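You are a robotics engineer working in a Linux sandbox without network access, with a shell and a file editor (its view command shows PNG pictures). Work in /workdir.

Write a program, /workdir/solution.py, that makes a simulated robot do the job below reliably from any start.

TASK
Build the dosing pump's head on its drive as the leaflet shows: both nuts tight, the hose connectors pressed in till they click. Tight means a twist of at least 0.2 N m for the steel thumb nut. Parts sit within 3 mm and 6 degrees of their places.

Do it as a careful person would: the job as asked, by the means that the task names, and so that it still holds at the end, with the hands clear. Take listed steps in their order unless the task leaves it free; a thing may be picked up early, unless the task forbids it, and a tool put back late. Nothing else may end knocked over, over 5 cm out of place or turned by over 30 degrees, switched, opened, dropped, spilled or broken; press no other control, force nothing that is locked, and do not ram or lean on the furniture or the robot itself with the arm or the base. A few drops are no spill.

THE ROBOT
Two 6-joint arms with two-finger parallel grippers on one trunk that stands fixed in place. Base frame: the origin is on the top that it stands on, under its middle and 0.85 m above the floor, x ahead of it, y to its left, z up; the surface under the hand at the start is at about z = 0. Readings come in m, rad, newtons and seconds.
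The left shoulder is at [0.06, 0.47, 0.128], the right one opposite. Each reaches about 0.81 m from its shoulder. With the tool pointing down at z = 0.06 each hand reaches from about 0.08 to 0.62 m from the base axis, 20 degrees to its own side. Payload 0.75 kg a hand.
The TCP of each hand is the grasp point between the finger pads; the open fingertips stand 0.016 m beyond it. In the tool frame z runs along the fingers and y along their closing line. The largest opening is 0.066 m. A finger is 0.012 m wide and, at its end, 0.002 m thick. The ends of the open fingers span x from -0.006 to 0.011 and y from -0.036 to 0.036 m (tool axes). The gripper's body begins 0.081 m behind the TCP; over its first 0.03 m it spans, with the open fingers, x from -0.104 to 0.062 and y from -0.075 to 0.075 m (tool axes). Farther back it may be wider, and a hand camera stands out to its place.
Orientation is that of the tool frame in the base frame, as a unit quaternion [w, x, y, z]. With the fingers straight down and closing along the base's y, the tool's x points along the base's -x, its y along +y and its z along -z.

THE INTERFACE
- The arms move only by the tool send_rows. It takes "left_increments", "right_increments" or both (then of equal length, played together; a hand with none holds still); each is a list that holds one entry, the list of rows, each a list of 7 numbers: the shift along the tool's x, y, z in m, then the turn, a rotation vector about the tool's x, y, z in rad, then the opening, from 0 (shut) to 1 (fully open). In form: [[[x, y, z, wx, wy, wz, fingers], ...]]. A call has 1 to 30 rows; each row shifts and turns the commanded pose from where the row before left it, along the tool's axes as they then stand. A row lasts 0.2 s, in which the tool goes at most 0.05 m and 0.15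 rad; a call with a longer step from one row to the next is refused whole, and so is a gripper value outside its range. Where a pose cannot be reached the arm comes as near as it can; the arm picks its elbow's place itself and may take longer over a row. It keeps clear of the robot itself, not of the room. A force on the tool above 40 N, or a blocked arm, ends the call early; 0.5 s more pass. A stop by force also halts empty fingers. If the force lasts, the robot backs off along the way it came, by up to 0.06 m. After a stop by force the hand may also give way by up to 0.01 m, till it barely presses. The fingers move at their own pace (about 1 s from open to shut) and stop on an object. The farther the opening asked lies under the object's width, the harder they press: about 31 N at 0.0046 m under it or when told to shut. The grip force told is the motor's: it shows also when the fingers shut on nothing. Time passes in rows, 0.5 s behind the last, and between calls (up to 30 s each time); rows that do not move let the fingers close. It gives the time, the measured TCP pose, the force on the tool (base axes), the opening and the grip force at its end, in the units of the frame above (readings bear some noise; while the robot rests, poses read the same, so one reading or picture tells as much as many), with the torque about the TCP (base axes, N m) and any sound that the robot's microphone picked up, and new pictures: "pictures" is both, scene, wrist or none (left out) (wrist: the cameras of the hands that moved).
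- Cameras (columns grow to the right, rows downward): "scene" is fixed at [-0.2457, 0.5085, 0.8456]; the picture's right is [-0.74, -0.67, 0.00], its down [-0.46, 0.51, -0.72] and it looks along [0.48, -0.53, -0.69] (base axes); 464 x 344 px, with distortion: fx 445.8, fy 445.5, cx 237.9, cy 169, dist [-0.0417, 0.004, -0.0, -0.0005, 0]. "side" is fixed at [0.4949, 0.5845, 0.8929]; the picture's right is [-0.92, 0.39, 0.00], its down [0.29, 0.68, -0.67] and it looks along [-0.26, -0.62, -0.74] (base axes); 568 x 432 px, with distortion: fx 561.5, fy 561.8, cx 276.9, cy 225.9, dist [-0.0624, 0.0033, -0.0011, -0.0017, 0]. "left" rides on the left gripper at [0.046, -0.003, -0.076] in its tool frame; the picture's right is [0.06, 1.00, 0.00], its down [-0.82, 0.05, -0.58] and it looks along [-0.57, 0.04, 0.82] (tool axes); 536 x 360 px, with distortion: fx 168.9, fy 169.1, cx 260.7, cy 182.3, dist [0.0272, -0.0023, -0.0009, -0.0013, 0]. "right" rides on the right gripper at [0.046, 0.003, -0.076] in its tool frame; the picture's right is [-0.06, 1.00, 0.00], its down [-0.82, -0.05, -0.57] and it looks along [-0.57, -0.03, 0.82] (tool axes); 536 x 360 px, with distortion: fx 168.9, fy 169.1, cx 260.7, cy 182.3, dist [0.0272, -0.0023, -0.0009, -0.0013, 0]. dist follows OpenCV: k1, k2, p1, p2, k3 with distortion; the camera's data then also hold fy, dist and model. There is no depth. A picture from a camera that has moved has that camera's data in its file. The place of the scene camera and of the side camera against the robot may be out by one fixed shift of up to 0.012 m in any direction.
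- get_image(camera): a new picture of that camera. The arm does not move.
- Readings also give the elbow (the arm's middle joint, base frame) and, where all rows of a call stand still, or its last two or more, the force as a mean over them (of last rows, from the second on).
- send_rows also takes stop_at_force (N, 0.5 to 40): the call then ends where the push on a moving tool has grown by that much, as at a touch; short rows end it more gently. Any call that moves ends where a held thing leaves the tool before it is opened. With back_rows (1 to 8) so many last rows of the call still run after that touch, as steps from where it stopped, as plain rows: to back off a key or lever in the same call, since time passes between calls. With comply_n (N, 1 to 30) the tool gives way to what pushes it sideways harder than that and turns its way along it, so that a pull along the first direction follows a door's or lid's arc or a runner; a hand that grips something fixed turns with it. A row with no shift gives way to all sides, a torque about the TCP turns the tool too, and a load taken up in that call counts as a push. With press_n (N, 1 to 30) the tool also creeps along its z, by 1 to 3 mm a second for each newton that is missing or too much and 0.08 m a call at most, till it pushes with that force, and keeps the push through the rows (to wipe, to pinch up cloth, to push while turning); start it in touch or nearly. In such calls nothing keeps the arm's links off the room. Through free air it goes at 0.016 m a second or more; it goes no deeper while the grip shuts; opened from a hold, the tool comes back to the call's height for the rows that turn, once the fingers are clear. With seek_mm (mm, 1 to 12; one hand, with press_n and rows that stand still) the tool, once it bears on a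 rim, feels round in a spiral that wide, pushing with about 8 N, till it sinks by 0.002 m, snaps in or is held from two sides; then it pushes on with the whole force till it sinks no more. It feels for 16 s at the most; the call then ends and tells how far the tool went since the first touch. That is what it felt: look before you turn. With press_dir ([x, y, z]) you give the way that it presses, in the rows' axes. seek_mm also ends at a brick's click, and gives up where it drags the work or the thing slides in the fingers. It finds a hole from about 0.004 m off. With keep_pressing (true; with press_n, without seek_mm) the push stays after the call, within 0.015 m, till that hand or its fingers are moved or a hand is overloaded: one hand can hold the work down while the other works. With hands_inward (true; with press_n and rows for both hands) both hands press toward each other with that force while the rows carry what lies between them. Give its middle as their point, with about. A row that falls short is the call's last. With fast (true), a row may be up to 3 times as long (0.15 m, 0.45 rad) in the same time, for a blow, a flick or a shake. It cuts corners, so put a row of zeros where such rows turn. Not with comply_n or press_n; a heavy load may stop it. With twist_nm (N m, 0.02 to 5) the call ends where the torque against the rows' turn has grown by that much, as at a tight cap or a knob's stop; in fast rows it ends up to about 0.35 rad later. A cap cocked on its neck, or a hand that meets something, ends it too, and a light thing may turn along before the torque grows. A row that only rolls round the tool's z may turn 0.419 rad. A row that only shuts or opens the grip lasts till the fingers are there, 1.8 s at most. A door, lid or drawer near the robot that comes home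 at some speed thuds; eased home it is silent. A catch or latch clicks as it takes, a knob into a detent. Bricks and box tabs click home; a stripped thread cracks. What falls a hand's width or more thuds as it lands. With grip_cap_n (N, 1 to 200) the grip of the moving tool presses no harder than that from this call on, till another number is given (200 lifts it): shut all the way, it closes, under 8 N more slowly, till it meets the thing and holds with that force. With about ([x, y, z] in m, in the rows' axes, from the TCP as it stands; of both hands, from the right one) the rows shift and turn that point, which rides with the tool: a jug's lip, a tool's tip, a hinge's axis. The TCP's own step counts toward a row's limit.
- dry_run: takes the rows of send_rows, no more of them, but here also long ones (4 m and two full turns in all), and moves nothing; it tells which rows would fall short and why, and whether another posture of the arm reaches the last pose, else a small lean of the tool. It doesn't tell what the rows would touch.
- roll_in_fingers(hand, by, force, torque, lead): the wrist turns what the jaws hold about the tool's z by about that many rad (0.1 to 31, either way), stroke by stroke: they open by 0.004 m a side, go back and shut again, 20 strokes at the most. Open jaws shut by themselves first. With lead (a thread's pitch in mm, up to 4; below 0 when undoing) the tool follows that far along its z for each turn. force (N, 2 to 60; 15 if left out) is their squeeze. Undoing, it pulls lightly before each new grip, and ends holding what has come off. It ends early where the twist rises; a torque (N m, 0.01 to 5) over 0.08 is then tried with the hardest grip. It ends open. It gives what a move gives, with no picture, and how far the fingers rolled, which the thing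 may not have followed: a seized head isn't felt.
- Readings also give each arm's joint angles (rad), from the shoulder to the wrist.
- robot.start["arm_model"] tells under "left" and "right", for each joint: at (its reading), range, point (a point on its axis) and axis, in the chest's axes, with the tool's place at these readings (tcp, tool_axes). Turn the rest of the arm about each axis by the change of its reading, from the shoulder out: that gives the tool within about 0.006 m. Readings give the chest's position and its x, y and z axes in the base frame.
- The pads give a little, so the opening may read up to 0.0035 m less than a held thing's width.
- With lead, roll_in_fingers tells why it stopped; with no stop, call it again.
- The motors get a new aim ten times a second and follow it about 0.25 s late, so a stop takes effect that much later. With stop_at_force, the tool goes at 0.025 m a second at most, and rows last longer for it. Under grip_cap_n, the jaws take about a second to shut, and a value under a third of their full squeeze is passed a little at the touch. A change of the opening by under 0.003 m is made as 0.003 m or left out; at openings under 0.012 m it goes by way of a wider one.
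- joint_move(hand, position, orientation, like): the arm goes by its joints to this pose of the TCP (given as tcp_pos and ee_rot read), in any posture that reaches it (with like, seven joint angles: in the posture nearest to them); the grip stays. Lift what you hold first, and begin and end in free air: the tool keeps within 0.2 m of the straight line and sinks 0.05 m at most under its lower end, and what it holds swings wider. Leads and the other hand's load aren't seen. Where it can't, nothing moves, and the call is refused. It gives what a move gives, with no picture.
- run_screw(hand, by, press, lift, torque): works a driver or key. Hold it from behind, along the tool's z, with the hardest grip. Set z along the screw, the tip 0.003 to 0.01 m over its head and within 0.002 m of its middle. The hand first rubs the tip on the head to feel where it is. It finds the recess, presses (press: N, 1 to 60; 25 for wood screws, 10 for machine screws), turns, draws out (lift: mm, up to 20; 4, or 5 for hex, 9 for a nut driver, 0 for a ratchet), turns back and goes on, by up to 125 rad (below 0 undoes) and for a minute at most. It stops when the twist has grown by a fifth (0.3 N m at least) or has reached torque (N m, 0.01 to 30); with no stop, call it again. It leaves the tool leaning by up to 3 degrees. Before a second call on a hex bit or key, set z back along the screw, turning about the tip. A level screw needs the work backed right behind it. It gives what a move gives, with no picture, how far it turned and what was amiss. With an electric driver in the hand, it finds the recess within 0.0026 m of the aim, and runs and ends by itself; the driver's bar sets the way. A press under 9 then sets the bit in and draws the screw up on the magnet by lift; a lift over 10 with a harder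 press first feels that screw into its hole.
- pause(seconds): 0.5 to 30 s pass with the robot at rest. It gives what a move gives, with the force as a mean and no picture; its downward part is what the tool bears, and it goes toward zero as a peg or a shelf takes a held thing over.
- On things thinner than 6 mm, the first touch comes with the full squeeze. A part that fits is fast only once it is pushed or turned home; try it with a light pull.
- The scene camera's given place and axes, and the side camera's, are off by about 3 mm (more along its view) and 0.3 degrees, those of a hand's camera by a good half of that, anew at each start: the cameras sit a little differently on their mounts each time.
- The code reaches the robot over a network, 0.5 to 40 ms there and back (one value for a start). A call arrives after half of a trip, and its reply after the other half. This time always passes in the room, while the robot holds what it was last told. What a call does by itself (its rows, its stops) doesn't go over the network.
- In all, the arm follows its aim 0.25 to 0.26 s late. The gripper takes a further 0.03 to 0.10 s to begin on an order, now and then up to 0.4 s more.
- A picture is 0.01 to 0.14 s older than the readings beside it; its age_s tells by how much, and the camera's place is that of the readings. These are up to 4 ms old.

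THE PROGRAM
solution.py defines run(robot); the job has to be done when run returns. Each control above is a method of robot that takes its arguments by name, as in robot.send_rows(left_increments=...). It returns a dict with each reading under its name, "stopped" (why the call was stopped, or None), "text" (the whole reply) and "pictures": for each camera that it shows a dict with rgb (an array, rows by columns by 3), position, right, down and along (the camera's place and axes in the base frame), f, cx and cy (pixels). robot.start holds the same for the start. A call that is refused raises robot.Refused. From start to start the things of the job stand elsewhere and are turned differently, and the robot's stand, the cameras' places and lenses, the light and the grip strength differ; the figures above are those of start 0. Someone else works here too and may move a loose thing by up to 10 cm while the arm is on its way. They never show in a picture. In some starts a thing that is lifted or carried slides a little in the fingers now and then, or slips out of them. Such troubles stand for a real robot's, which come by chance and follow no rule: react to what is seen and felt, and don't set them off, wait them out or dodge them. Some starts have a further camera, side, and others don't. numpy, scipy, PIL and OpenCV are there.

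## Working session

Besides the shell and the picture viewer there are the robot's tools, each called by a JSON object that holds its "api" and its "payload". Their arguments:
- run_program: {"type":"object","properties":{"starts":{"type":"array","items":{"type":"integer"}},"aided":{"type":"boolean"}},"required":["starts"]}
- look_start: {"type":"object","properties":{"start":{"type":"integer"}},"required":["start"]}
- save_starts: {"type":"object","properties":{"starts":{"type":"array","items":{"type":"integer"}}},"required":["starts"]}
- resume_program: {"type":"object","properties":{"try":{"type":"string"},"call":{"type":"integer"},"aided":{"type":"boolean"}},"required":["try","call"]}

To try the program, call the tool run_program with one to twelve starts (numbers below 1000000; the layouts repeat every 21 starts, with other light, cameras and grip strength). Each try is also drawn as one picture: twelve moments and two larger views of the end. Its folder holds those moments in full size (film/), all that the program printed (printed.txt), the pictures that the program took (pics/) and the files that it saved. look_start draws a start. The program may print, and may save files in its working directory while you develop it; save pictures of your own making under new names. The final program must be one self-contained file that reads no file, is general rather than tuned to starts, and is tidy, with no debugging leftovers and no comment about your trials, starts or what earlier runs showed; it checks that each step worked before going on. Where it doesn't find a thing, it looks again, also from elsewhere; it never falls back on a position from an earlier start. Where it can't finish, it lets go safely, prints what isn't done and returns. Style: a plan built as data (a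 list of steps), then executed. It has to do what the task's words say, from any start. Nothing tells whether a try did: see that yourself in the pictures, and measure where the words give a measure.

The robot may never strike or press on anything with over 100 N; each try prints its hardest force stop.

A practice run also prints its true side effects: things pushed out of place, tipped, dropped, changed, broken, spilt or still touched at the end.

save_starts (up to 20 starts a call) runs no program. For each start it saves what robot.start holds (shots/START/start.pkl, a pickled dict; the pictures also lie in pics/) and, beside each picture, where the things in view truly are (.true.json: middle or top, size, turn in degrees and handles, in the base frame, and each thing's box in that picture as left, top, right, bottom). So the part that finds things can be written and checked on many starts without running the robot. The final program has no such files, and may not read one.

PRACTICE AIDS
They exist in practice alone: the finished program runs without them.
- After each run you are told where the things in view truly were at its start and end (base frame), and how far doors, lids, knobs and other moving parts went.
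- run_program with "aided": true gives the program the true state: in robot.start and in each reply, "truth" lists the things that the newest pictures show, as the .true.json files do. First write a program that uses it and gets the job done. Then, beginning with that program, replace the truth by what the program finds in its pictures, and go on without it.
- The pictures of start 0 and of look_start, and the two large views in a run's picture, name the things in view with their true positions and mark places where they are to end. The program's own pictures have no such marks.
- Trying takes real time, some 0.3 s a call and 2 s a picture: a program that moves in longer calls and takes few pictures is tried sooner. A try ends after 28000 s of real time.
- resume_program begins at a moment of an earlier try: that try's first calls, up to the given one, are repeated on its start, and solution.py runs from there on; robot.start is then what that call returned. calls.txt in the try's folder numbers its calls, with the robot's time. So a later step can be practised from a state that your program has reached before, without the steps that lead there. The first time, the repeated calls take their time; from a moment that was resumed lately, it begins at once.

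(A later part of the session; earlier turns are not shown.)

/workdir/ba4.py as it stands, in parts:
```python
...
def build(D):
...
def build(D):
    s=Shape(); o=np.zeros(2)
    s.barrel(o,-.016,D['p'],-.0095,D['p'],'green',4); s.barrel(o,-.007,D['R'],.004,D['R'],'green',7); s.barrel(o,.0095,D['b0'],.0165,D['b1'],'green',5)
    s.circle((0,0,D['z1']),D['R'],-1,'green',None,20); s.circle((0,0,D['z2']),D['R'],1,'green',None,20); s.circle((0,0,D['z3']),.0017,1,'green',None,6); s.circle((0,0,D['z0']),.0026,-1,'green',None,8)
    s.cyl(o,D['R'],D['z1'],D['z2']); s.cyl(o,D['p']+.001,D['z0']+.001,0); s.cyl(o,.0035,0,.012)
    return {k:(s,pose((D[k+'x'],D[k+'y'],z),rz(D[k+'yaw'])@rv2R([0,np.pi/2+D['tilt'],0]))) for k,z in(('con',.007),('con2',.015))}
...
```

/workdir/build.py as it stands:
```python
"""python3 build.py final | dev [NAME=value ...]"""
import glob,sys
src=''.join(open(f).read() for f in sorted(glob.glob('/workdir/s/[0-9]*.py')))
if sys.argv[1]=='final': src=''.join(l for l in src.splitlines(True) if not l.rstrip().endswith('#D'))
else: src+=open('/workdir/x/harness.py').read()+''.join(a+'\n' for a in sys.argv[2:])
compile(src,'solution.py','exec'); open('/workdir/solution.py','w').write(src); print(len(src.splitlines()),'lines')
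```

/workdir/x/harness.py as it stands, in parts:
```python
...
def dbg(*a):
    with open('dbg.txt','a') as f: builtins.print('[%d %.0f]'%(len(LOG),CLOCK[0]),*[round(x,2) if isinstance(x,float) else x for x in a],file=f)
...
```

```bash
cd /workdir && cat s/20_shape.py s/30_vision.py
```

```text
# ------------------------------------------------------------------------------------ shapes

# How the inner side of an edge differs from its outer side, as weights on red, green and blue.
CUES = {'bright': (1 / 3, 1 / 3, 1 / 3), 'dark': (-1 / 3, -1 / 3, -1 / 3), 'red': (1, -.5, -.5),
        'green': (-.6, 1.2, -.6), 'blue': (-.5, -.5, 1), 'not red': (-.8, 0, 0),
        'not blue': (0, 0, -.8), 'cream': (.6, .4, -.3), 'any': (0, 0, 0), 'stripe': (0, 0, 0)}
CUE = {name: i for i, name in enumerate(CUES)} | {None: -1}
CUE_WEIGHTS = np.array(list(CUES.values()), np.float32)


class Shape:
    """Edges that show in a picture, and solids that hide things and stand in the hand's way.

    An edge lies between two faces. It has one cue for when it is the outline (one face shows) and
    one for when it is a crease (both show).
    """

    def __init__(self):
        self.edges, self.barrels, self.boxes, self.posts = np.zeros((0, 14)), [], [], []

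    def _add(self, points, along, face, side, outline, crease):
        columns = [np.broadcast_to(v, points.shape) for v in (points, along, face, side)]
        cues = np.broadcast_to([CUE[outline], CUE[crease]], (len(points), 2))
        self.edges = np.vstack([self.edges, np.hstack(columns + [cues])])

    def line(self, a, b, face, side, outline, crease, count):
        a, b = np.array(a, float), np.array(b, float)
        self._add(a + (np.arange(count)[:, None] + .5) / count * (b - a), unit(b - a), face, side, outline, crease)

    def rim(self, centre, radius, face, outline, crease, count, arc=(0, 2 * np.pi), outward=1):
        a = arc[0] + (np.arange(count) + .5) / count * (arc[1] - arc[0])
        out = np.c_[np.cos(a), np.sin(a), 0 * a]
        self._add(centre + radius * out, np.cross(Z, out), face, outward * out, outline, crease)

    def spot(self, centre, radius, face, cue, count):
        """A round mark or hole in a flat face."""
        self.rim(centre, radius, face, None, cue, count, outward=1e-3)

    def border(self, corners, z, face, outline, crease, counts, trim, outward=1):
        for i, (a, b) in enumerate(zip(corners, corners[1:] + corners[:1])):
            a, b = np.r_[a, z], np.r_[b, z]
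            along = unit(b - a)
            self.line(a + trim * along, b - trim * along, face, outward * np.cross(along, Z), outline, crease,
                      counts[i % len(counts)])

    def barrel(self, centre, low, high, cue, count):
        """The two outlines of an upright round wall; low and high are (z, radius)."""
        share = (np.arange(count) + .5) / count
        z, radius = (np.array(low) + share[:, None] * np.subtract(high, low)).T
        self.barrels.append((np.array(centre, float), z, radius, (high[1] - low[1]) / (high[0] - low[0]), CUE[cue]))

    def box(self, low, high):
        self.boxes.append((np.minimum(low, high).astype(float), np.maximum(low, high).astype(float)))

    def post(self, centre, radius, low, high):
        self.posts.append((np.array(centre, float), radius, low, high))

    def contour(self, eye):
        """Edge points that face the eye: their places, directions, outward directions and cues."""
        points, along, face, side = np.hsplit(self.edges[:, :12], 4)
        sight = unit(eye - points)
        flat = np.linalg.norm(side, axis=1) < .5
        a = (face * sight).sum(1)
        b = np.where(flat, a, (side * sight).sum(1))
        both = (a > 0) & (b > 0)
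        cue = np.where(both, self.edges[:, 13], np.where((a > 0) | (b > 0), self.edges[:, 12], -1))
        cue[(abs(a) < .1) | (abs(b) < .08)] = -1
        rows = [np.c_[points, along, np.where(both[:, None], unit(side), face + side), cue]]
        for centre, z, radius, slope, cue in self.barrels:
            away = eye[:2] - centre
            cosine = (radius + slope * (eye[2] - z)) / max(length(away), 1e-6)
            for sign in (1, -1):
                a = heading(away) + sign * np.arccos(np.clip(cosine, -1, 1))
                out = np.c_[np.cos(a), np.sin(a), 0 * a]
                rows.append(np.c_[centre + radius[:, None] * out[:, :2], z, Z + slope * out, out,
                                  np.where(abs(cosine) < .9, cue, -1)])
        rows = np.vstack(rows)
        rows = rows[rows[:, 9] >= 0]
        return rows[:, :3], rows[:, 3:6], rows[:, 6:9], rows[:, 9].astype(int)

    def hides(self, points, eye, margin):
        sight = eye - points
        sight[abs(sight) < 1e-9] = 1e-9
        hidden = np.zeros(len(points), bool)
        for low, high in self.boxes:
            a, b = (low - margin - points) / sight, (high + margin - points) / sight
            hidden |= np.minimum(np.maximum(a, b).min(1), 1) > np.maximum(np.minimum(a, b).max(1), 0) + 1e-6
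        for centre, radius, low, high in self.posts:
            off = points[:, :2] - centre
            square, mixed = (sight[:, :2] ** 2).sum(1), (off * sight[:, :2]).sum(1)
            root = np.sqrt(np.maximum(mixed ** 2 - square * ((off ** 2).sum(1) - (radius + margin) ** 2), 0))
            a, b = (low - margin - points[:, 2]) / sight[:, 2], (high + margin - points[:, 2]) / sight[:, 2]
            enter = np.maximum((-mixed - root) / square, np.minimum(a, b))
            leave = np.minimum((-mixed + root) / square, np.maximum(a, b))
            hidden |= np.minimum(leave, 1) > np.maximum(enter, 0) + 1e-6
        return hidden

    def distance(self, points):
        """How far each point is from the solids; negative inside."""
        beyond = [np.maximum(low - points, points - high) for low, high in self.boxes]
        beyond += [np.c_[np.linalg.norm(points[:, :2] - centre, axis=1) - radius,
                         np.maximum(low - points[:, 2], points[:, 2] - high)]
                   for centre, radius, low, high in self.posts]
        return np.min([np.linalg.norm(np.maximum(b, 0), axis=1) + np.minimum(b.max(1), 0) for b in beyond], axis=0)

    @cached_property
    def bounds(self):
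        return self.skin.min(0), self.skin.max(0)

    @cached_property
    def skin(self):
        """Points on the solids' edges."""
        ring = np.c_[np.cos(np.arange(12) * np.pi / 6), np.sin(np.arange(12) * np.pi / 6)]
        points = [np.c_[centre + radius * ring, np.full(12, z)]
                  for centre, radius, low, high in self.posts for z in (low, high)]
        for low, high in self.boxes:
            steps = [np.linspace(a, b, min(int((b - a) / 14) + 2, 12)) for a, b in zip(low, high)]
            points.append(np.array(list(product(steps[0], steps[1], (low[2], high[2])))))
        return np.vstack(points)


class Group:
    """Shapes that keep their places to each other; a body is a shape with its pose."""

    def __init__(self, bodies):
        self.bodies = bodies

    def contour(self, eye):
        pieces = []
        for shape, T in self.bodies:
            points, along, out, cues = shape.contour(apply(inverse(T), eye))
            pieces.append((apply(T, points), along @ T[:3, :3].T, out @ T[:3, :3].T, cues))
        return [np.concatenate(column) for column in zip(*pieces)]

    def hides(self, points, eye, margin):
        return np.any([shape.hides(apply(inverse(T), points), apply(inverse(T), eye), margin)
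                       for shape, T in self.bodies], axis=0)


BOARD_TOP, BLOCK_TOP, DRIVE_TOP, SHAFT_TOP, STUD_TOP = 8.0, 20.0, 70.0, 109.0, 126.0
BOARD_LOW, BOARD_HIGH = np.array([-145.0, -310.0]), np.array([105.0, 310.0])
DRIVE_LOW, DRIVE_HIGH = np.array([-74.5, -74.3]), np.array([64.0, 74.3])
BLOCK_HOLES = [(-95.0, -235.4), (-95.0, -279.4)]
STUDS = [(0.0, -49.0), (0.0, 49.0)]
PORTS = [(-52.0, -46.0), (-52.0, 46.0)]
PINS = [(20.5, 0.0), (0.0, 20.5), (-20.5, 0.0), (0.0, -20.5)]


def board_shape():
    """The kit's board with its white line."""
    s = Shape()
    s.border(rectangle(120, 305, x=-20), BOARD_TOP, Z, None, 'stripe', [24, 60], trim=6, outward=1e-3)
    s.box((*BOARD_LOW, -10), (*BOARD_HIGH, BOARD_TOP))
    return s


def block_shape():
    """The small block on the board in whose holes a connector can stand."""
    s = Shape()
    s.border(rectangle(12.3, 34.2, x=-95, y=-257.4), BLOCK_TOP, Z, 'bright', 'bright', [5, 12], trim=4)
    for hole in BLOCK_HOLES:
        s.spot((*hole, BLOCK_TOP), 3.7, Z, 'dark', 14)
    s.box((-107.3, -291.6, 0), (-82.7, -223.2, BLOCK_TOP - .3))
    return s


def drive_shape():
    s = Shape()
    s.border(rectangle(69.2, 74.3, x=-5.3), 69.2, Z, 'bright', None, [20], trim=8)
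    for stud in STUDS:
        s.barrel(stud, (74, 2.7), (110, 2.7), 'dark', 8)
        s.post(stud, 2.8, DRIVE_TOP, STUD_TOP)
    s.box((*DRIVE_LOW, 0), (*DRIVE_HIGH, 69))
    s.post((0, 0), 6.5, DRIVE_TOP, SHAFT_TOP)
    return s


def wheel_shape(colour, pins):
    """The rotor (with pins) or the disc (with holes for them); the origin is the plate's middle."""
    s = Shape()
    s.rim((0, 0, 4.4), 28, Z, colour, 'bright', 48)
    s.rim((0, 0, -4.4), 28, -Z, colour, None, 48)
    s.border(rectangle(5.3, 5.3), 4.4, Z, None, 'not ' + colour, [4], trim=1.2, outward=1e-3)
    s.post((0, 0), 28, -4.4, 4.4)
    for pin in PINS:
        if pins:
            s.barrel(pin, (9, 2.7), (24, 2.7), 'any', 6)
            s.post(pin, 2.7, 4, 29)
        else:
            s.spot((*pin, 4.4), 3.25, Z, 'not ' + colour, 10)
    return s


def roller_shape():
    """The origin is its middle."""
    s = Shape()
    for face in (Z, -Z):
        s.rim(8.5 * face, 8, face, 'any', 'any', 24)
        s.spot(8.5 * face, 3, face, 'dark', 14)
    s.barrel((0, 0), (-6.5, 8), (6.5, 8), 'any', 5)
    s.post((0, 0), 8, -8.5, 8.5)
    return s


def nut_shape():
    """The origin is its middle; the knurled head is on top and the collar below."""
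    s = Shape()
    s.rim((0, 0, 8), 12.6, Z, 'any', 'any', 28)
    s.rim((0, 0, -4), 12.6, -Z, 'any', 'any', 28)
    s.barrel((0, 0), (-3, 12.6), (7, 12.6), 'any', 5)
    s.rim((0, 0, -8), 6, -Z, 'any', 'any', 14)
    s.barrel((0, 0), (-7.5, 6), (-4.5, 6), 'any', 2)
    for face in (Z, -Z):
        s.spot(8 * face, 2.9, face, 'dark', 12)
    s.post((0, 0), 12.6, -4, 8)
    s.post((0, 0), 6, -8, -3)
    return s


def cassette_shape():
    """The origin lies in its underside, on the shaft's axis."""
    s = Shape()
    for side, stud, port in zip((-1, 1), STUDS, PORTS):
        s.spot((*stud, 39), 2.9, Z, 'dark', 12)
        s.spot((*port, 39), 9.16, Z, 'bright', 24)
        s.spot((*port, 39), 3.5, Z, 'dark', 12)
        s.line((-60, side * 33.45, 39), (0, side * 33.45, 39), Z, -side * Y, 'any', 'bright', 12)
        s.line((-60, side * 62.2, 39), (44, side * 62.2, 39), Z, side * Y, 'any', 'bright', 16)
        s.line((-66, side * 36, 39), (-66, side * 57, 39), Z, -X, 'any', 'bright', 5)
        s.line((50, side * 20, 39), (50, side * 56, 39), Z, X, 'any', 'bright', 7)
        s.box((-66, side * 33.5, 0), (50, side * 62, 39))
        s.box((24, side * 24, 0), (50, side * 34, 39))
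    s.rim((0, 0, 39), 33.45, Z, 'any', 'bright', 16, arc=(-np.pi / 2, np.pi / 2), outward=-1)
    s.border(rectangle(6, 16, x=44), 58.5, Z, 'any', 'bright', [3, 8], trim=2)
    s.box((33.5, -34, 0), (50, 34, 39))
    s.box((38, -16, 39), (50, 16, 58.5))
    return s


def cover_shape():
    """The origin is the middle of its underside."""
    s = Shape()
    for z, face in ((0, -Z), (6, Z)):
        s.border(rectangle(34, 62), z, face, 'any', None, [10, 20], trim=6)
    for stud in STUDS:
        s.spot((*stud, 6), 2.9, Z, 'any', 12)
    s.rim((0, 0, 25.5), 9.1, Z, 'blue', None, 24)
    s.rim((0, 0, 12.5), 9.1, -Z, 'blue', None, 12)
    s.barrel((0, 0), (14, 9.1), (24, 9.1), 'blue', 6)
    s.box((-34, -62, 0), (34, 62, 6))
    s.post((0, 0), 9.1, 12, 25.5)
    return s


def connector_shape():
    """The origin is its middle; the plug points down and the barb up."""
    s = Shape()
    s.rim((0, 0, -18), 2.6, -Z, 'green', None, 8)
    s.barrel((0, 0), (-16, 3.3), (-9.5, 3.3), 'green', 4)
    s.rim((0, 0, -8), 6.9, -Z, 'green', None, 20)
    s.barrel((0, 0), (-7, 6.9), (5, 6.9), 'green', 7)
    s.rim((0, 0, 6), 6.9, Z, 'green', None, 20)
    s.barrel((0, 0), (9.5, 3.2), (16.5, 2.1), 'green', 5)
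    s.rim((0, 0, 18), 1.7, Z, 'green', None, 6)
    s.post((0, 0), 3.3, -17.5, -8)
    s.post((0, 0), 6.9, -8, 6)
    s.post((0, 0), 2.1, 6, 17.5)
    return s


def finger_shape():
    """The outline of the open fingers' ends as the hand's camera sees it, in the tool frame."""
    s = Shape()
    lines = [((-4, 34.56, 16), (-12.5, 35.98, -18), (0, -1, 0), 20),
             ((8.14, 37, 17), (12.97, 48.5, -8), (1, 1, 0), 20),
             ((-2, 33.73, 18.3), (3, 33.87, 18.8), (0, -1, 0), 4)]
    for (a, b, out, count), mirror in product(lines, ([1, 1, 1], [1, -1, 1])):
        a, b, out = np.multiply([a, b, out], mirror)
        s.line(a, b, unit([46, 0, -76] - a), 1e-3 * out, None, 'dark', count)
    return s


BOARD, BLOCK, DRIVE, FINGERS = board_shape(), block_shape(), drive_shape(), finger_shape()
STATION = Group([(shape, np.eye(4)) for shape in (BOARD, BLOCK, DRIVE)])
SHAPES = {'rotor': wheel_shape('blue', pins=True), 'disc': wheel_shape('red', pins=False),
          'roller': roller_shape(), 'nut': nut_shape(),
          'cassette': cassette_shape(), 'cover': cover_shape(), 'connector': connector_shape()}


# ------------------------------------------------------------------------------------ vision

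# Two convex pieces that enclose one open finger, in the tool frame.
FINGER_HULLS = [np.array(hull, float) for hull in (
    [(-4, 33.6, 18), (6, 33.6, 19), (-4, 37, 18), (8, 37, 18), (13, 48.5, -8), (9, 40, -41), (12, 60, -35),
     (-21, 42, -55), (-21, 64, -50), (-8, 45, -5)],
    [(9, 40, -38), (12, 62, -35), (22, 42, -50), (22, 66, -50), (19, 41, -42), (19, 66, -42), (22, 42, -58),
     (22, 66, -58), (-22, 42, -58), (-22, 42, -52), (-18, 42, -72), (16, 42, -72), (16, 66, -72)])]
FULL_OPENING = 66.0


class View:
    """A picture together with the pose T of the camera that took it."""

    def __init__(self, picture, T):
        self.image = np.asarray(picture['rgb']).astype(np.float32)
        self.focal = np.array([picture['f'], picture.get('fy', picture['f'])], float)
        self.centre = np.array([picture['cx'], picture['cy']], float)
        self.lens = np.array(picture.get('dist', np.zeros(5)), float)
        self.covered = np.zeros(self.image.shape[:2], np.uint8)
        self.T, self.tool, self.located = T, None, False

    @property
    def eye(self):
        return self.T[:3, 3]

    def anchor(self, T):
        """Corrects the poses of camera and tool so that what seemed to have the pose T lies at the origin."""
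        self.T, self.tool, self.located = inverse(T) @ self.T, inverse(T) @ self.tool, True

    def cover_fingers(self, tool, opening):
        for hull, side in product(FINGER_HULLS, (1, -1)):
            corners = self.project(apply(tool, (hull - (FULL_OPENING - opening) / 2 * Y) * [1, side, 1]))
            cv2.fillConvexPoly(self.covered, cv2.convexHull(np.round(corners).astype(np.int32)), 1)
        self.covered = cv2.dilate(self.covered, np.ones((7, 7), np.uint8))

    def project(self, points):
        local = (points - self.eye) @ self.T[:3, :3]
        depth = np.maximum(local[..., 2], 1)
        x, y = local[..., 0] / depth, local[..., 1] / depth
        square = np.minimum(x * x + y * y, 6)
        k1, k2, p1, p2 = self.lens[:4]
        radial = 1 + k1 * square + k2 * square ** 2
        return np.stack([x * radial + 2 * p1 * x * y + p2 * (square + 2 * x * x),
                         y * radial + 2 * p2 * x * y + p1 * (square + 2 * y * y)], -1) * self.focal + self.centre

    def rays(self, pixels):
        matrix = np.array([[self.focal[0], 0, self.centre[0]], [0, self.focal[1], self.centre[1]], [0, 0, 1]])
        flat = cv2.undistortPoints(np.array(pixels, float).reshape(-1, 1, 2), matrix, self.lens).reshape(-1, 2)
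        return unit(np.c_[flat, np.ones(len(flat))] @ self.T[:3, :3].T)

    def on_level(self, pixels, z):
        rays = self.rays(pixels)
        return self.eye + rays * ((z - self.eye[2]) / np.minimum(rays[:, 2], -1e-3))[:, None]

    def shows(self, points, blockers=()):
        """Which points lie in the picture, behind neither the fingers nor the blockers."""
        pixels = self.project(points)
        seen = ((points - self.eye) @ self.T[:3, 2] > 20) & (pixels > 3).all(-1)
        seen &= (pixels < np.array(self.covered.shape[::-1]) - 4).all(-1)
        seen[seen] = self.covered[pixels[seen][:, 1].astype(int), pixels[seen][:, 0].astype(int)] == 0
        for shape, T in blockers:
            back = inverse(T)
            seen[seen] = ~shape.hides(apply(back, points[seen]), apply(back, self.eye), 0.7)
        return seen

    def colours(self, pixels):
        pixels = pixels.astype(np.float32)
        return cv2.remap(self.image, pixels[..., 0], pixels[..., 1], cv2.INTER_CUBIC, borderMode=cv2.BORDER_REPLICATE)

    def nearest_edges(self, pixels, normals, cues, reach):
        """Looks along each normal for an edge of the right kind: how far off it is, and how strong."""
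        steps = np.arange(-reach - 2, reach + 2.01, .5)
        across = pixels[:, None] + steps[None, :, None] * normals[:, None]
        along = (normals[:, ::-1] * [1, -1])[:, None]
        profile = (self.colours(across - along) + self.colours(across) + self.colours(across + along)) / 3
        fall = -2 * gaussian_filter1d(profile, 1.2, axis=1, order=1, mode='nearest')
        answer = (fall * CUE_WEIGHTS[cues][:, None]).sum(2)
        plain, stripe = cues == CUE['any'], cues == CUE['stripe']
        answer[plain] = np.sqrt((fall[plain] ** 2).mean(2))
        answer[stripe] = -8 * gaussian_filter1d(profile[stripe].mean(2), 2, axis=1, order=2, mode='nearest')
        before, here, after, steps = answer[:, 3:-5], answer[:, 4:-4], answer[:, 5:-3], steps[4:-4]
        merit = np.where((here > before) & (here >= after), np.sqrt(np.maximum(here, 0)), 0)
        best = (merit * np.exp(-(steps / reach) ** 2)).argmax(1)
        before, here, after, merit = (a[np.arange(len(best)), best] for a in (before, here, after, merit))
        fine = .25 * np.clip((after - before) / np.maximum(2 * here - before - after, 1e-6), -1, 1)
        return steps[best] + fine, np.where(merit > 0, here, 0)

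    def match(self, shape, T, blockers, reach):
        """Pairs the shape's visible edge points with edges in the picture."""
        eye = apply(inverse(T), self.eye)
        points, along, out, cues = shape.contour(eye)
        seen = self.shows(apply(T, points), blockers) & ~shape.hides(points, eye, -0.6)
        if seen.sum() < 4:
            return None
        points = points[seen]
        pixels = self.project(apply(T, points))
        normals = unit((self.project(apply(T, points + .1 * along[seen])) - pixels)[:, ::-1] * [1, -1])
        normals *= np.sign(((self.project(apply(T, points + .1 * out[seen])) - pixels) * normals).sum(1))[:, None]
        offsets, strength = self.nearest_edges(pixels, normals, cues[seen], reach)
        return points, pixels + offsets[:, None] * normals, normals, np.clip((strength - 1.5) / 5, 0, 1)


@dataclass
class Fit:
    T: np.ndarray
    score: float          # share of the visible edge points that met an edge in the picture
    count: int            # number of visible edge points
    weight: np.ndarray    # what the edges alone tell about the twist: inverse covariance
    pull: np.ndarray      # ... and the weight times the twist that they still ask for


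def fit_shape(shape, start, views, prior, reaches, blockers=(), pivot=(0, 0, 0), guess=None):
    """Moves the shape from its start until its edges lie on those in the pictures.

    prior is the covariance of the twist about pivot, a point in the shape's frame. The search
    begins at guess, if there is one.
    """
    anchor, back = start @ pose(pivot), pose(-np.array(pivot, float))
    stiffness, here = np.linalg.inv(prior), anchor if guess is None else guess @ pose(pivot)
    weight, pull, hits = np.zeros((6, 6)), np.zeros(6), np.zeros(0)
    for reach in reaches:
        matches = [(view, view.match(shape, here @ back, blockers, reach)) for view in views]
        matches = [(view, found) for view, found in matches if found]
        if not matches:
            return Fit(start, 0.0, 0, np.zeros((6, 6)), np.zeros(6))
        for tolerance in np.maximum(reach * np.array([.5, .35, .25]), .45):
            rows, misses, trust = [], [], []
            for view, (points, pixels, normals, strength) in matches:
                points = apply(here @ back, points)
                seen = view.project(points)
                slope = ((view.project(points + .01 * np.eye(3)[:, None]) - seen) * normals).sum(2).T / .01
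                rows.append(np.c_[slope, np.cross(points - here[:3, 3], slope)])
                misses.append(((pixels - seen) * normals).sum(1))
                trust.append(strength)
            rows, misses, trust = np.vstack(rows), np.concatenate(misses), np.concatenate(trust)
            hits = trust / (1 + (misses / .9) ** 4)
            trust = trust / (1 + (misses / tolerance) ** 2) ** 2 / (2 * tolerance) ** 2
            weight, pull = rows.T @ (trust[:, None] * rows), rows.T @ (trust * misses)
            step = np.linalg.solve(weight + stiffness, pull + stiffness @ twist_to(here, anchor))
            here, pull = nudged(here, step), pull - weight @ step
    return Fit(here @ back, float(hits.mean()), len(hits), weight, pull)
```

```bash
cd /workdir && cat s/65_find.py
python3 build.py dev STOP=6
```

```text
# ------------------------------------------------------------------------------------ search

def peaks(score, size, count):
    """Rows and columns of the highest local maxima."""
    rows, columns = np.nonzero((score == maximum_filter(score, size)) & (score > 0))
    order = np.argsort(-score[rows, columns])[:count]
    return rows[order], columns[order]


def find_station(picture):
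    """The station's pose in the base frame, from a fixed camera: its drive is a bright square on a dark board."""
    view = View(picture, stated_pose(picture))
    grid = np.stack(np.meshgrid(np.arange(0, 700, 5.), np.arange(-500, 500, 5.), [DRIVE_TOP]), -1)[:, :, 0]
    light = view.colours(view.project(grid)).mean(2)
    rows, columns = peaks(cv2.blur(light, (27, 27)) - cv2.blur(light, (55, 55)), 15, 6)
    fits = [fit_shape(STATION, pose((x + 5, y, 0), turn(yaw * Z)), [view], spread([20, 20, 4], [.004, .004, .1]),
                      (12, 8, 5, 3, 2))
            for x, y, _ in grid[rows, columns] for yaw in (0, -.12, .12)]
    return max(fits, key=lambda fit: fit.score * min(fit.count, 120))


def find_leaflet(views):
    """The pose of the leaflet, which leans back behind the board."""
    fits = [fit_shape(LEAFLET, pose((x, y, 0), LEANING_BACK), views, spread([20, 20, 2], [.01, .03, .04]), (12, 8, 5, 3))
            for x, y in product(range(115, 240, 30), range(-40, 160, 40))]
    return max(fits, key=lambda fit: fit.score ** 2 * fit.count)


@dataclass(frozen=True)
class Rest:
    """A way in which a kind of part can lie."""
    tilt: float         # of its axis, in degrees
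    height: float       # of its origin over what it lies on
    yaws: range         # that look different, in degrees

    def axes(self, yaw):
        return turn(yaw * DEG * Z) @ turn(self.tilt * DEG * Y)


RESTS = {'cassette': [Rest(0, 0, range(0, 360, 5))],
         'cover': [Rest(0, 0, range(0, 180, 6))],
         'rotor': [Rest(0, 4.4, range(0, 90, 15))],
         'disc': [Rest(0, 4.4, range(0, 90, 15))],
         'connector': [Rest(90, 6.9, range(0, 360, 15))],
         'roller': [Rest(0, 8.5, range(1)), Rest(90, 8, range(0, 180, 20))],
         'nut': [Rest(0, 8, range(1)), Rest(180, 8, range(1)), Rest(90, 12.6, range(0, 360, 20)),
                 Rest(37, 10.5, range(0, 360, 30))]}
LEVELS = {'cassette': 46, 'cover': 15, 'rotor': 15, 'disc': 15, 'connector': 15, 'roller': 20, 'nut': 20}
WORK_AREA = (-330, -460), (220, 420)
SURE = .72      # a fit with this score is no chance likeness


def ground(place):
    """The height of what a part would lie on there."""
    return max(z for z, (low, high) in ((0.0, (-np.inf, np.inf)), (BOARD_TOP, (BOARD_LOW, BOARD_HIGH)),
                                        (DRIVE_TOP, (DRIVE_LOW, DRIVE_HIGH)))
               if (place[:2] > low).all() and (place[:2] < high).all())


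class EdgeMap:
    """The edges on one level as seen from above, each spot taken from the view that is nearest to it."""
    STEP = 1.5

    def __init__(self, views, z, area, blockers):
        xs, ys = (np.arange(a, b, self.STEP) for a, b in zip(*area))
        self.grid = np.stack(np.meshgrid(xs, ys, [z]), -1)[:, :, 0]
        self.slope, self.answers = np.zeros((2, len(ys), len(xs), 3), np.float32), {}
        nearest, coarse = np.full((len(ys), len(xs)), 450.0), self.grid[1::3, 1::3]
        for view in views:
            shown = view.shows(coarse.reshape(-1, 3), blockers).reshape(coarse.shape[:2])
            shown = cv2.resize(shown.astype(np.uint8), (len(xs), len(ys)), interpolation=cv2.INTER_NEAREST) > 0
            distance = np.linalg.norm(self.grid - view.eye, axis=2)
            better = shown & (distance < nearest)
            image = cv2.GaussianBlur(view.colours(view.project(self.grid)), (0, 0), .6)
            self.slope[:, better] = np.array(np.gradient(image, axis=(1, 0)))[:, better]
            nearest[better] = distance[better]

    def answer(self, cue, direction):
        """How well each spot fits an edge with this cue whose outer side lies that way (in 16ths of a turn)."""
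        if (cue, direction) not in self.answers:
            c, s = np.cos(direction * np.pi / 8), np.sin(direction * np.pi / 8)
            fall, stray = -c * self.slope[0] - s * self.slope[1], s * self.slope[0] - c * self.slope[1]
            if cue == CUE['any']:
                fall, stray = np.sqrt((fall ** 2).mean(2)), np.sqrt((stray ** 2).mean(2))
            else:
                fall, stray = fall @ CUE_WEIGHTS[cue], abs(stray @ CUE_WEIGHTS[cue])
            strength = np.clip((fall - 1.2 * stray - 1) / 4, 0, 1).astype(np.float32)
            self.answers[cue, direction] = np.pad(cv2.dilate(strength, np.ones((2, 2))), 70)
        return self.answers[cue, direction]

    def outlines(self, kind, count):
        """The poses at which the part's outline fits best."""
        shape, (rows, columns), found = SHAPES[kind], self.grid.shape[:2], []
        for rest in RESTS[kind]:
            scores = np.zeros((len(rest.yaws), rows, columns), np.float32)
            for score, yaw in zip(scores, rest.yaws):
                R = rest.axes(yaw)
                eye = (55 + shape.bounds[1][2]) * R[2]
                points, _, out, cues = shape.contour(eye)
                shown = ~shape.hides(points, eye, -.6)
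                for point, way, cue in zip(points[shown] @ R.T, out[shown] @ R.T, cues[shown]):
                    i, j = 70 + np.round(point[:2] / self.STEP).astype(int)
                    score += self.answer(cue, round(heading(way) * 8 / np.pi) % 16)[j:j + rows, i:i + columns]
            for row, column in zip(*peaks(cv2.GaussianBlur(scores.max(0), (0, 0), .8), 11, count)):
                R = rest.axes(rest.yaws[scores[:, row, column].argmax()])
                found += resting_poses(shape, pose((*self.grid[row, column, :2], rest.height), R))
        return found

    def blobs(self, count):
        """Places where edges crowd together, as on a small part whose outline is faint."""
        busy = cv2.GaussianBlur(np.clip(np.sqrt((self.slope ** 2).mean((0, 3))) - 1, 0, 3), (0, 0), 6)
        (xx, xy), (_, yy) = (np.gradient(slope, axis=(1, 0)) for slope in np.gradient(busy, axis=(1, 0)))
        return self.grid[peaks(-xx - yy - np.hypot(xx - yy, 2 * xy), 15, count)]


def resting_poses(shape, T):
    """How a part can lie that would have the pose T on the bare table: level, or leaning on the board's edge."""
    grounds = {ground(T[:3, 3] + shift) for shift in (4 * X, -4 * X, 4 * Y, -4 * Y)}
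    points, poses = apply(T, shape.skin), [shifted(T, z * Z) for z in sorted(grounds)]
    if any(ground(point) == BOARD_TOP for point in points):
        for out, edge in ((X, BOARD_HIGH[0]), (Y, BOARD_HIGH[1]), (-X, BOARD_LOW[0]), (-Y, BOARD_LOW[1])):
            hinge = edge * abs(out) + BOARD_TOP * Z
            overhang = ((points - hinge) @ out).max()
            if overhang > 16 and (T[:3, 3] - hinge) @ out > -8:
                tip = turn(np.arcsin(BOARD_TOP / overhang) * np.cross(Z, out))
                tipped = pose(hinge, tip) @ shifted(T, BOARD_TOP * Z - hinge)
                poses.append(pose((*T[:2, 3], tipped[2, 3]), tipped[:3, :3]))
    return poses


def fit_resting(kind, T, views, blockers):
    """Fits a part that lies near T to the nearest views that show it."""
    shape = SHAPES[kind]
    views = sorted(views, key=lambda view: length(view.eye - T[:3, 3]))
    views = list(islice((view for view in views if view.shows(apply(T, shape.skin) + 3 * Z, blockers).mean() > .6), 3))
    leaning = .02 < angle(T[:3, 2], Z) % (np.pi / 2) < np.pi / 2 - .02
    prior = spread([4, 4, 1.5 if leaning else .6], [.06 if leaning else .015] * 2, .15)
    distance = min([length(view.eye - T[:3, 3]) for view in views], default=1)
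    return fit_shape(shape, T, views, prior, [r for r in (9, 6) if r * distance < 1200] + [4, 3, 2, 1.5], blockers)


def find_parts(views, wanted, area, fixed, refuted, least=.4):
    """The loose parts of the wanted kinds. Fixed bodies hide them; at refuted parts nothing was to be had."""
    def best_apart(kind, fits, count):
        taken = []
        for fit in sorted(fits, key=lambda fit: -merit(kind, fit)):
            others = [part.body for part in parts] + [(SHAPES[kind], other.T) for other in taken]
            core = apply(fit.T, np.array([HANDLES[kind].centre], float))
            if merit(kind, fit) > least and all(shape.distance(apply(inverse(T), core)) > 3 for shape, T in others):
                taken.append(fit)
        return taken[:count]

    def merit(kind, fit):
        doubts = sum(part.kind == kind and length(part.place - fit.T[:3, 3]) < 15 for part in refuted)
        return fit.score * min(fit.count / 80, 1) - .15 * doubts

    parts = []
    for kind in [kind for kind in RESTS if kind in wanted]:
        count, blockers = wanted.count(kind), fixed + [part.body for part in parts]
        edges = EdgeMap(views, LEVELS[kind], area, blockers)
        starts = edges.outlines(kind, 4 + 2 * count)
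        fits = best_apart(kind, [fit_resting(kind, T, views, blockers) for T in starts], count)
        if kind in ROUND and sum(merit(kind, fit) > SURE for fit in fits) < count:
            sure = [fit.T[:3, 3] for fit in fits if merit(kind, fit) > SURE]
            spots = [spot for spot in edges.blobs(12 + count) if all(length(spot - place) > 20 for place in sure)]
            starts = [pose((*spot[:2], ground(spot) + rest.height), rest.axes(yaw))
                      for spot in spots for rest in RESTS[kind] for yaw in rest.yaws[::2]]
            fits = best_apart(kind, fits + [fit_resting(kind, T, views, blockers) for T in starts], count)
        parts += [Part(kind, fit.T) for fit in fits]
        dbg('found', kind, *[f'{merit(kind, f):.2f}@{f.T[:3, 3].round().astype(int).tolist()}/{angle(f.T[:3, 2], Z) / DEG:.0f}' for f in fits])  #D
    return parts
1945 lines
```

{"api": "run_program", "payload": {"starts": [1,8,13], "aided": true}}

```text
start 1: the program ran to its end; ended at 682 s after 477 calls; force stops 1, the hardest at 43 N; side effects: none; picture: runs/023_start1/film.png
truly, at the start (base frame, m): pump drive middle [0.31, -0.068, 0.067], turned -92.0 degrees; pump rotor middle [0.378, -0.191, 0.025], turned -92.0 degrees; pump roller middle [0.451, -0.18, 0.009], turned -69.0 degrees; pump roller middle [0.455, -0.044, 0.009], turned -171.0 degrees; pump roller middle [0.395, -0.34, 0.017], turned -158.0 degrees; pump roller middle [0.467, -0.37, 0.009], turned 36.0 degrees; rotor disc middle [0.468, -0.305, 0.005], turned -4.0 degrees; tube cassette middle [0.348, 0.131, 0.038], turned -92.0 degrees; pump cover middle [0.178, 0.083, 0.021], turned 16.0 degrees; steel thumb nut middle [0.174, 0.0, 0.016], turned 125.0 degrees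; hose connector middle [0.363, -0.402, 0.007], turned -153.0 degrees; steel thumb nut middle [0.286, -0.373, 0.016], turned -1.0 degrees; hose connector middle [0.245, -0.423, 0.007], turned 67.0 degrees; pump kit board middle [0.295, -0.068, 0.01], turned -92.0 degrees; pump leaflet middle [0.585, -0.03, 0.133], turned -90.0 degrees; blank tube middle [0.222, 0.377, 0.055], turned -90.0 degrees
truly, at the end (base frame, m): pump drive middle [0.305, -0.071, 0.067], turned -96.0 degrees; pump rotor middle [0.396, -0.163, 0.04], turned -103.0 degrees; pump roller middle [0.451, -0.18, 0.009], turned -69.0 degrees; pump roller middle [0.455, -0.044, 0.009], turned -171.0 degrees; pump roller middle [0.395, -0.339, 0.017], turned -158.0 degrees; pump roller middle [0.467, -0.37, 0.009], turned 36.0 degrees; rotor disc middle [0.468, -0.305, 0.005], turned -4.0 degrees; tube cassette middle [0.348, 0.131, 0.038], turned -92.0 degrees; pump cover middle [0.178, 0.083, 0.021], turned 16.0 degrees; steel thumb nut middle [0.174, 0.0, 0.016], turned 125.0 degrees; hose connector middle [0.363, -0.402, 0.007], turned -153.0 degrees; steel thumb nut middle [0.286, -0.373, 0.016], turned -1.0 degrees; hose connector middle [0.245, -0.423, 0.007], turned 67.0 degrees; glass test tube middle [0.247, 0.428, 0.055], turned -90.0 degrees; water bottle cap middle [0.52, 0.49, 0.164], turned -85.0 degrees; sample tube middle [0.222, 0.429, 0.055], turned -90.0 degrees
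64 setback: the right arm was stopped (stopped in row 4 (right hand): the force on the tool passed its limit at 43 N (the readings are from after the stop); the commanded pose is now the measured one)
101 setback: no rotor was found that a hand can bring to its seat
174 setback: the rotor does not lie in the fingers as it should
237 setback: there is no clear way for the hand
304 setback: the right arm was stopped (stopped in row 4 (right hand): the arm was blocked (hand on something outside); the commanded pose is now the measured one)
364 setback: there is no clear way for the hand
399 setback: no rotor was found that a hand can bring to its seat
438 setback: no rotor was found that a hand can bring to its seat
477 setback: no rotor was found that a hand can bring to its seat
516 setback: no rotor was found that a hand can bring to its seat
584 setback: the right arm was stopped (out of reach)
638 setback: the rotor is not where it was
669 setback: no rotor was found that a hand can bring to its seat
669 given up: no rotor was found that a hand can bring to its seat
669 not done: rotor on the shaft
669 not done: roller 1 on its pin
669 not done: roller 2 on its pin
669 not done: roller 3 on its pin
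669 not done: roller 4 on its pin
669 not done: disc on the pins
669 not done: cassette on the studs
669 not done: cover on the studs
669 not done: nut 1 on its stud
669 not done: nut 1 tight
669 not done: nut 2 on its stud
669 not done: nut 2 tight
669 not done: connector 1 pressed in
669 not done: connector 2 pressed in
sim 682 real 1108 in calls 914 pictures 205 cpu 190

start 8: the program ran to its end; ended at 173 s after 165 calls; force stops 0; side effects: none; picture: runs/023_start8/film.png
truly, at the start (base frame, m): pump drive middle [0.314, -0.085, 0.067], turned -88.0 degrees; pump rotor middle [0.49, -0.287, 0.017], turned 92.0 degrees; pump roller middle [0.407, -0.101, 0.017], turned 10.0 degrees; pump roller middle [0.323, -0.233, 0.017], turned 3.0 degrees; pump roller middle [0.46, -0.209, 0.009], turned 50.0 degrees; pump roller middle [0.465, -0.146, 0.009], turned 117.0 degrees; rotor disc middle [0.371, -0.343, 0.013], turned 6.0 degrees; tube cassette middle [0.33, 0.167, 0.038], turned 105.0 degrees; pump cover middle [0.215, 0.112, 0.021], turned -88.0 degrees; steel thumb nut middle [0.175, -0.332, 0.012], turned -45.0 degrees; hose connector middle [0.182, -0.184, 0.015], turned -172.0 degrees; steel thumb nut middle [0.196, -0.018, 0.016], turned 48.0 degrees; hose connector middle [0.188, -0.115, 0.015], turned 130.0 degrees; water bottle cap middle [0.52, 0.49, 0.164], turned -85.0 degrees; small beaker middle [0.39, 0.495, 0.034], turned -120.0 degrees; lab beaker middle [0.38, 0.39, 0.048], turned -70.0 degrees
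truly, at the end (base frame, m): pump drive middle [0.314, -0.085, 0.067], turned -88.0 degrees; pump rotor middle [0.319, -0.085, 0.088], turned 93.0 degrees; pump roller middle [0.32, -0.105, 0.089], turned 103.0 degrees; pump roller middle [0.299, -0.085, 0.089], turned 4.0 degrees; pump roller middle [0.339, -0.084, 0.089], turned 9.0 degrees; pump roller middle [0.318, -0.065, 0.089], turned 66.0 degrees; rotor disc middle [0.319, -0.085, 0.102], turned 2.0 degrees; tube cassette middle [0.33, 0.167, 0.038], turned 105.0 degrees; pump cover middle [0.215, 0.112, 0.021], turned -88.0 degrees; steel thumb nut middle [0.175, -0.332, 0.012], turned -46.0 degrees; hose connector middle [0.182, -0.184, 0.015], turned -172.0 degrees; steel thumb nut middle [0.196, -0.018, 0.016], turned 48.0 degrees; hose connector middle [0.188, -0.115, 0.015], turned 130.0 degrees; pump kit board middle [0.299, -0.086, 0.01], turned -88.0 degrees; tube stopper middle [0.221, 0.457, 0.107], turned -93.0 degrees; glass test tube middle [0.247, 0.428, 0.055], turned -90.0 degrees
sim 173 real 319 in calls 280 pictures 73 cpu 32

start 13: the program ran to its end; ended at 182 s after 183 calls; force stops 0; side effects: none; picture: runs/023_start13/film.png
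truly, at the start (base frame, m): pump drive middle [0.325, -0.09, 0.067], turned -90.0 degrees; pump rotor middle [0.413, -0.237, 0.025], turned -17.0 degrees; pump roller middle [0.294, -0.316, 0.017], turned 52.0 degrees; pump roller middle [0.461, -0.004, 0.009], turned 102.0 degrees; pump roller middle [0.47, -0.32, 0.009], turned 143.0 degrees; pump roller middle [0.429, -0.144, 0.017], turned -127.0 degrees; rotor disc middle [0.391, -0.371, 0.013], turned 60.0 degrees; tube cassette middle [0.393, 0.092, 0.038], turned -89.0 degrees; pump cover middle [0.191, 0.037, 0.021], turned -4.0 degrees; steel thumb nut middle [0.267, -0.383, 0.016], turned -103.0 degrees; hose connector middle [0.285, -0.264, 0.015], turned -11.0 degrees; steel thumb nut middle [0.257, -0.441, 0.008], turned -150.0 degrees; hose connector middle [0.17, -0.171, 0.007], turned -79.0 degrees; water bottle cap middle [0.52, 0.49, 0.164], turned -85.0 degrees; small beaker middle [0.39, 0.495, 0.034], turned -120.0 degrees; lab beaker middle [0.38, 0.39, 0.048], turned -70.0 degrees
truly, at the end (base frame, m): pump drive middle [0.325, -0.09, 0.067], turned -90.0 degrees; pump rotor middle [0.33, -0.09, 0.088], turned 0.0 degrees; pump roller middle [0.33, -0.07, 0.089], turned 58.0 degrees; pump roller middle [0.33, -0.11, 0.089], turned 97.0 degrees; pump roller middle [0.31, -0.09, 0.089], turned 150.0 degrees; pump roller middle [0.35, -0.09, 0.089], turned -120.0 degrees; rotor disc middle [0.33, -0.09, 0.102], turned 90.0 degrees; tube cassette middle [0.393, 0.092, 0.038], turned -89.0 degrees; pump cover middle [0.191, 0.037, 0.021], turned -4.0 degrees; steel thumb nut middle [0.267, -0.383, 0.016], turned -103.0 degrees; hose connector middle [0.285, -0.264, 0.015], turned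 -11.0 degrees; steel thumb nut middle [0.257, -0.441, 0.008], turned -150.0 degrees; hose connector middle [0.17, -0.171, 0.007], turned -79.0 degrees; pump kit board middle [0.31, -0.09, 0.01], turned -90.0 degrees; glass test tube middle [0.247, 0.428, 0.055], turned -90.0 degrees; glass test tube middle [0.247, 0.48, 0.055], turned -90.0 degrees
sim 182 real 335 in calls 296 pictures 82 cpu 32
```

```bash
cd /workdir && head -32 runs/023_start1/dbg.txt | cut -c1-260; echo; head -50 runs/023_start8/dbg.txt | cut -c1-260
```

```text
[1 0] station 0.85 [322.7 -63.5   5.5] []
[27 26] survey 0.7 1.0 0.29 0.43 0.52 0.29 0.68 0.77 0.71 0.07 0.33 0.12 []
[27 26] leaflet 0.54 97 [178.5  70.1   0.2]
[27 26] on seat rotor 0.07/101@75.4 0.07/109@80.4 0.07/121@86.0 0.06/121@90.3 0.06/124@95.4 0.06/127@100.4 0.04/133@105.5 0.07/129@109.2 [ -0.3  -0.1 109.2] 0.24
[27 26] found cassette 0.42@[31, 114, 8]/0
[27 26] found cover
[27 26] found rotor 0.62@[66, -92, 13]/0
[27 26] found disc 0.71@[162, -203, 4]/0
[27 26] found connector 0.55@[108, -152, 7]/90 0.45@[-60, -325, 11]/77
[27 26] found roller 0.71@[87, -242, 17]/0 0.68@[163, -271, 9]/0 0.52@[141, -77, 9]/0 0.42@[141, 59, 8]/0
[27 26] found nut 0.65@[-22, -277, 16]/0
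[27 26] MISSED rotor disc [ 161.2 -231.3    5. ] 0
[27 26] MISSED tube cassette [ 26.  200.2  38. ] 0
[27 26] MISSED pump cover [-142.2  146.3   21. ] 0
[27 26] MISSED steel thumb nut [-143.3   63.2   16. ] 0
[27 26] MISSED hose connector [  59.6 -331.9    7. ] 91
[27 26] MISSED steel thumb nut [ -18.3 -305.7   16. ] 0
[27 26] MISSED hose connector [ -57.6 -357.1    7. ] 91
[27 26] MISSED pump rotor [  67.3 -120.6   25. ] 0
[27 26] MISSED pump roller [ 139.8 -107.     9. ] 0
[27 26] MISSED pump roller [139.1  29.    9. ] 0
[27 26] MISSED pump roller [  89.4 -268.9   17. ] 0
[27 26] MISSED pump roller [ 162.4 -296.3    9. ] 0
[27 26] == state 0 call 27 cpu 22
[27 26] == route rotor on the shaft [ 66.  -92.2  12.7] [('right', np.float64(4.5), [0.0, 0.0, 75.0], 0)]
[29 52]    refit 0.11 0.50/88 [0.2 0.  0.1] [-0.1  0.1 -1. ]
[31 53]    refit 0.24 0.39/88 [-0.3  0.4  0.1] [-0.2  0.1  0.1]
[31 53]    not seen at the grip
[31 53]    grip miss [ 0.7 -2.  -3.3] [-0.3  0.4  0.2] vis-read [-0.  0. -0.] TRUE-est [  1.1 -28.4  -0.1] tilt 0/0
[33 54]    refit 0.22 0.41/88 [-0.5 -0.   0. ] [ 0.  -0.2  0.3]
[33 54]    grip miss [ 1.  -1.3 -2.7] [-0.5  0.  -0.1] vis-read [-0.  0. -0.] TRUE-est [  1.1 -28.4  -0.1] tilt 0/0
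[35 55]    refit 0.27 0.42/92 [-0.3 -0.   0.1] [-0.1  0.1 -0. ]

[1 0] station 0.73 [316.6 -83.7  10.9] []
[27 28] survey 0.83 0.88 0.74 0.65 0.91 0.93 0.83 1.0 1.0 0.8 0.84 0.88 []
[27 28] leaflet 0.89 161 [182.1  51.9   1.4]
[27 28] on seat rotor 0.05/108@75.4 0.06/114@80.4 0.06/122@85.4 0.05/124@90.5 0.09/125@95.4 0.08/126@99.9 0.12/140@105.7 0.11/141@111.3 [ -0.   -0.4 105.7] 0.25
[27 28] found cassette 0.92@[11, 250, 8]/0
[27 28] found cover 0.95@[-98, 200, 8]/0
[27 28] found rotor 0.72@[165, -207, 4]/0
[27 28] found disc 0.99@[43, -260, 13]/0
[27 28] found connector 0.83@[-132, -26, 16]/90 0.70@[-140, -94, 15]/90
[27 28] found roller 0.99@[-1, -148, 17]/0 0.98@[137, -129, 9]/0 0.87@[87, -19, 17]/0 0.84@[144, -66, 8]/0
[27 28] found nut 0.86@[-121, 71, 16]/0 0.86@[-153, -242, 12]/43
[27 28] == state 0 call 27 cpu 17
[27 28] == route rotor on the shaft [ 164.6 -207.4    4.4] [('right', np.float64(4.5), [0.0, 0.0, 75.0], 0)]
[29 48]    refit 0.95 0.86/108 [-0.5  0.5 -0.1] [ 0.3  0.1 16.5]
[29 48] == route rotor on the shaft [ 164.2 -206.9    4.3] [('right', np.float64(4.4), [0.0, 0.0, 75.0], 0)]
[31 50]    refit 0.96 0.87/111 [ 0.1  0.3 -0.1] [-0.1 -0.1 -0.2]
[33 52]    refit 0.95 0.81/111 [ 0.2 -0.   0.3] [ 0.3  0.1 -0.4]
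[33 52]    grip miss [ 0.8  0.5 -1. ] [ 0.2  0.1 -0.9] vis-read [-0.2  0.2  0. ] TRUE-est [-0.7 -1.3  0.1] tilt 0/0
[34 53]    gripped 54.3 33.3
[36 54]    load 0.92  fit 0.76/96 [-0.3  0.  -0.5] [-0.3  0.3  0.3] slid 0.78 [-0.   0.1 -1.3] 2 at [ 164.3 -205.9   33.9] TRUE-est [-0.6 -1.2  0.7] tilt 0/1
[38 58]    load 0.84 holder 0.00/0 [0. 0. 0.] 0.0 fit 0.60/96 [-0.4  0.1 -0.2] [-0.4  0.3 -0.2] slid 0.60 [-0.2  0.1 -0.5] 1 at [ -4.2   1.9 125.2] TRUE-est [ 0.1 -0.9  0.4] tilt 0/1
[40 59]    load 0.83 holder 0.00/0 [0. 0. 0.] 0.0 fit 0.63/96 [-0.2 -0.  -0.1] [-0.5  0.1  0.5] slid 0.65 [-0.1 -0.1 -0.6] 1 at [  0.1  -0.8 117.1] TRUE-est [-0.1 -0.4  0.5] tilt 1/0
[42 61]    load 0.9 holder 0.00/0 [0. 0. 0.] 0.0 fit 0.66/96 [-0.2  0.  -0.2] [-0.4  0.2  0.3] slid 0.70 [-0.   0.1 -1.3] 3 at [ -0.4   0.8 106.7] TRUE-est [ 0.4 -1.   0.9] tilt 1/0
[42 61]    tap (0, 0) sunk 6.7 off [-0.4  0.8] [2.7, 3.8, 4.1]
[44 62]    load 0.86 holder 0.00/0 [0. 0. 0.] 0.0 fit 0.64/71 [-0.3  0.  -0.3] [-0.3  0.5  0. ] slid 0.65 [-0.1 -0.  -0.9] 2 at [ 0.1  0.5 76.4] TRUE-est [-0.1 -0.8  0.2] tilt 1/0
[48 66] on seat rotor 0.69/92@75.6 0.56/92@78.3 0.47/93@85.5 0.47/93@89.2 0.23/93@95.2 0.13/94@100.4 0.11/112@105.5 0.15/113@111.5 [-0.2  0.  75.6] 0.2
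[48 66] rotor 0.0 0 0.0
[48 66] ** done: rotor on the shaft
[48 66] == state 1 call 48 cpu 21
[48 66] == route roller 1 on its pin [ 136.7 -128.6    9. ] [('right', np.float64(3.0), [20.0, 0.0, 88.0], 0)]
[50 70]    refit 0.89 0.95/54 [ 0.5  0.1 -0. ] [-0.  -0.1 -0. ]
[52 71]    refit 0.91 0.95/50 [-0.1  0.2 -0. ] [ 0.2 -0.2  0. ]
[52 71]    grip miss [ 1.3 -1.2 -0.5] [ 0.2 -0.1 -0.6] vis-read [ 0.  0. -0.] TRUE-est [-0.5 -0.7  0.1] tilt 0/0
[54 72]    refit 0.83 0.85/54 [0.1 0.3 0. ] [ 0.1 -0.3 -0. ]
[54 72]    grip miss [0.7 0.  1.4] [ 0.  -0.6  0.3] vis-read [ 0.  0. -0.] TRUE-est [-0.6 -1.1  0.1] tilt 0/1
[55 73]    gripped 14.8 32.8
[57 75]    load 0.88  fit 0.81/33 [0.5 0.1 0.3] [ 0.1 -0.7 -0. ] slid 0.81 [0.1 0.1 1.1] 0 at [ 136.7 -127.4   38.5] TRUE-est [-0.1 -0.6 -0.5] tilt 0/1
[59 77]    load 0.9 holder 0.00/0 [0. 0. 0.] 0.0 fit 0.66/33 [ 0.3 -0.   0.1] [-0.1  0.5  0. ] slid 0.68 [ 0.5 -0.  -0.2] 0 at [ 18.2   0.9 125.1] TRUE-est [-0.2  0.3 -1.1] tilt 1/1
[61 78]    load 0.82 holder 0.00/0 [0. 0. 0.] 0.0 fit 0.68/33 [0.3 0.1 0.1] [-0.2  0.6  0. ] slid 0.74 [ 1.5  0.2 -2. ] -3 at [ 22.2  -0.9 119. ] TRUE-est [-0.2 -0.1 -1. ] tilt 1/0
[63 80]    load 0.83 holder 0.00/0 [0. 0. 0.] 0.0 fit 0.73/33 [ 0.4 -0.1  0.1] [-0.3 -1.  -0. ] slid 0.74 [ 0.6 -0.  -0.1] -2 at [ 20.1  -0.3 117.3] TRUE-est [-0.1  0.4 -1.3] tilt 0/2
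[65 81]    load 0.8 holder 0.00/0 [0. 0. 0.] 0.0 fit 0.68/33 [0.3 0.  0.1] [-0.2  0.7  0. ] slid 0.71 [-0.4 -0.   1.6] 1 at [ 20.9   0.3 118.1] TRUE-est [ 0.2 -0.2 -1.1] tilt 2/1
[67 82]    load 0.76 holder 0.00/0 [0. 0. 0.] 0.0 fit 0.86/33 [ 0.4 -0.   0.2] [-0.4 -1.1 -0. ] slid 0.87 [-0.4  0.   1.8] 1 at [ 20.3   0.4 106.5] TRUE-est [ 0.7 -0.3 -0.5] tilt 0/2
[67 82]    tap (0, 0) sunk 7.03 off [-0.2  0.4] [8.2, 12.3, 0.1]
[69 84]    load 0.72 holder 0.00/0 [0. 0. 0.] 0.0 fit 0.79/31 [0.5 0.  0.2] [-0.2 -1.3 -0. ] slid 0.77 [-0.9 -0.   2.6] 3 at [ 20.2  -0.1 102.7] TRUE-est [ 0.8  0.2 -0.7] tilt 2/0
[73 87] on seat roller 0.94/30@88.0 0.79/38@91.1 0.55/51@97.2 0.39/53@104.3 0.31/54@107.9 0.15/54@113.9 [20.5  0.4 88. ] 0.12
[73 87] rotor 0.0 0 0.0
[73 87] ** done: roller 1 on its pin
[73 87] == state 2 call 73 cpu 23
[73 87] == route roller 2 on its pin [143.9 -65.7   8.2] [('right', np.float64(3.3), [0.0, 20.0, 88.0], 0)]
[75 93]    refit 0.78 0.89/54 [-0.1  0.8 -0.1] [0.  0.1 0. ]
```

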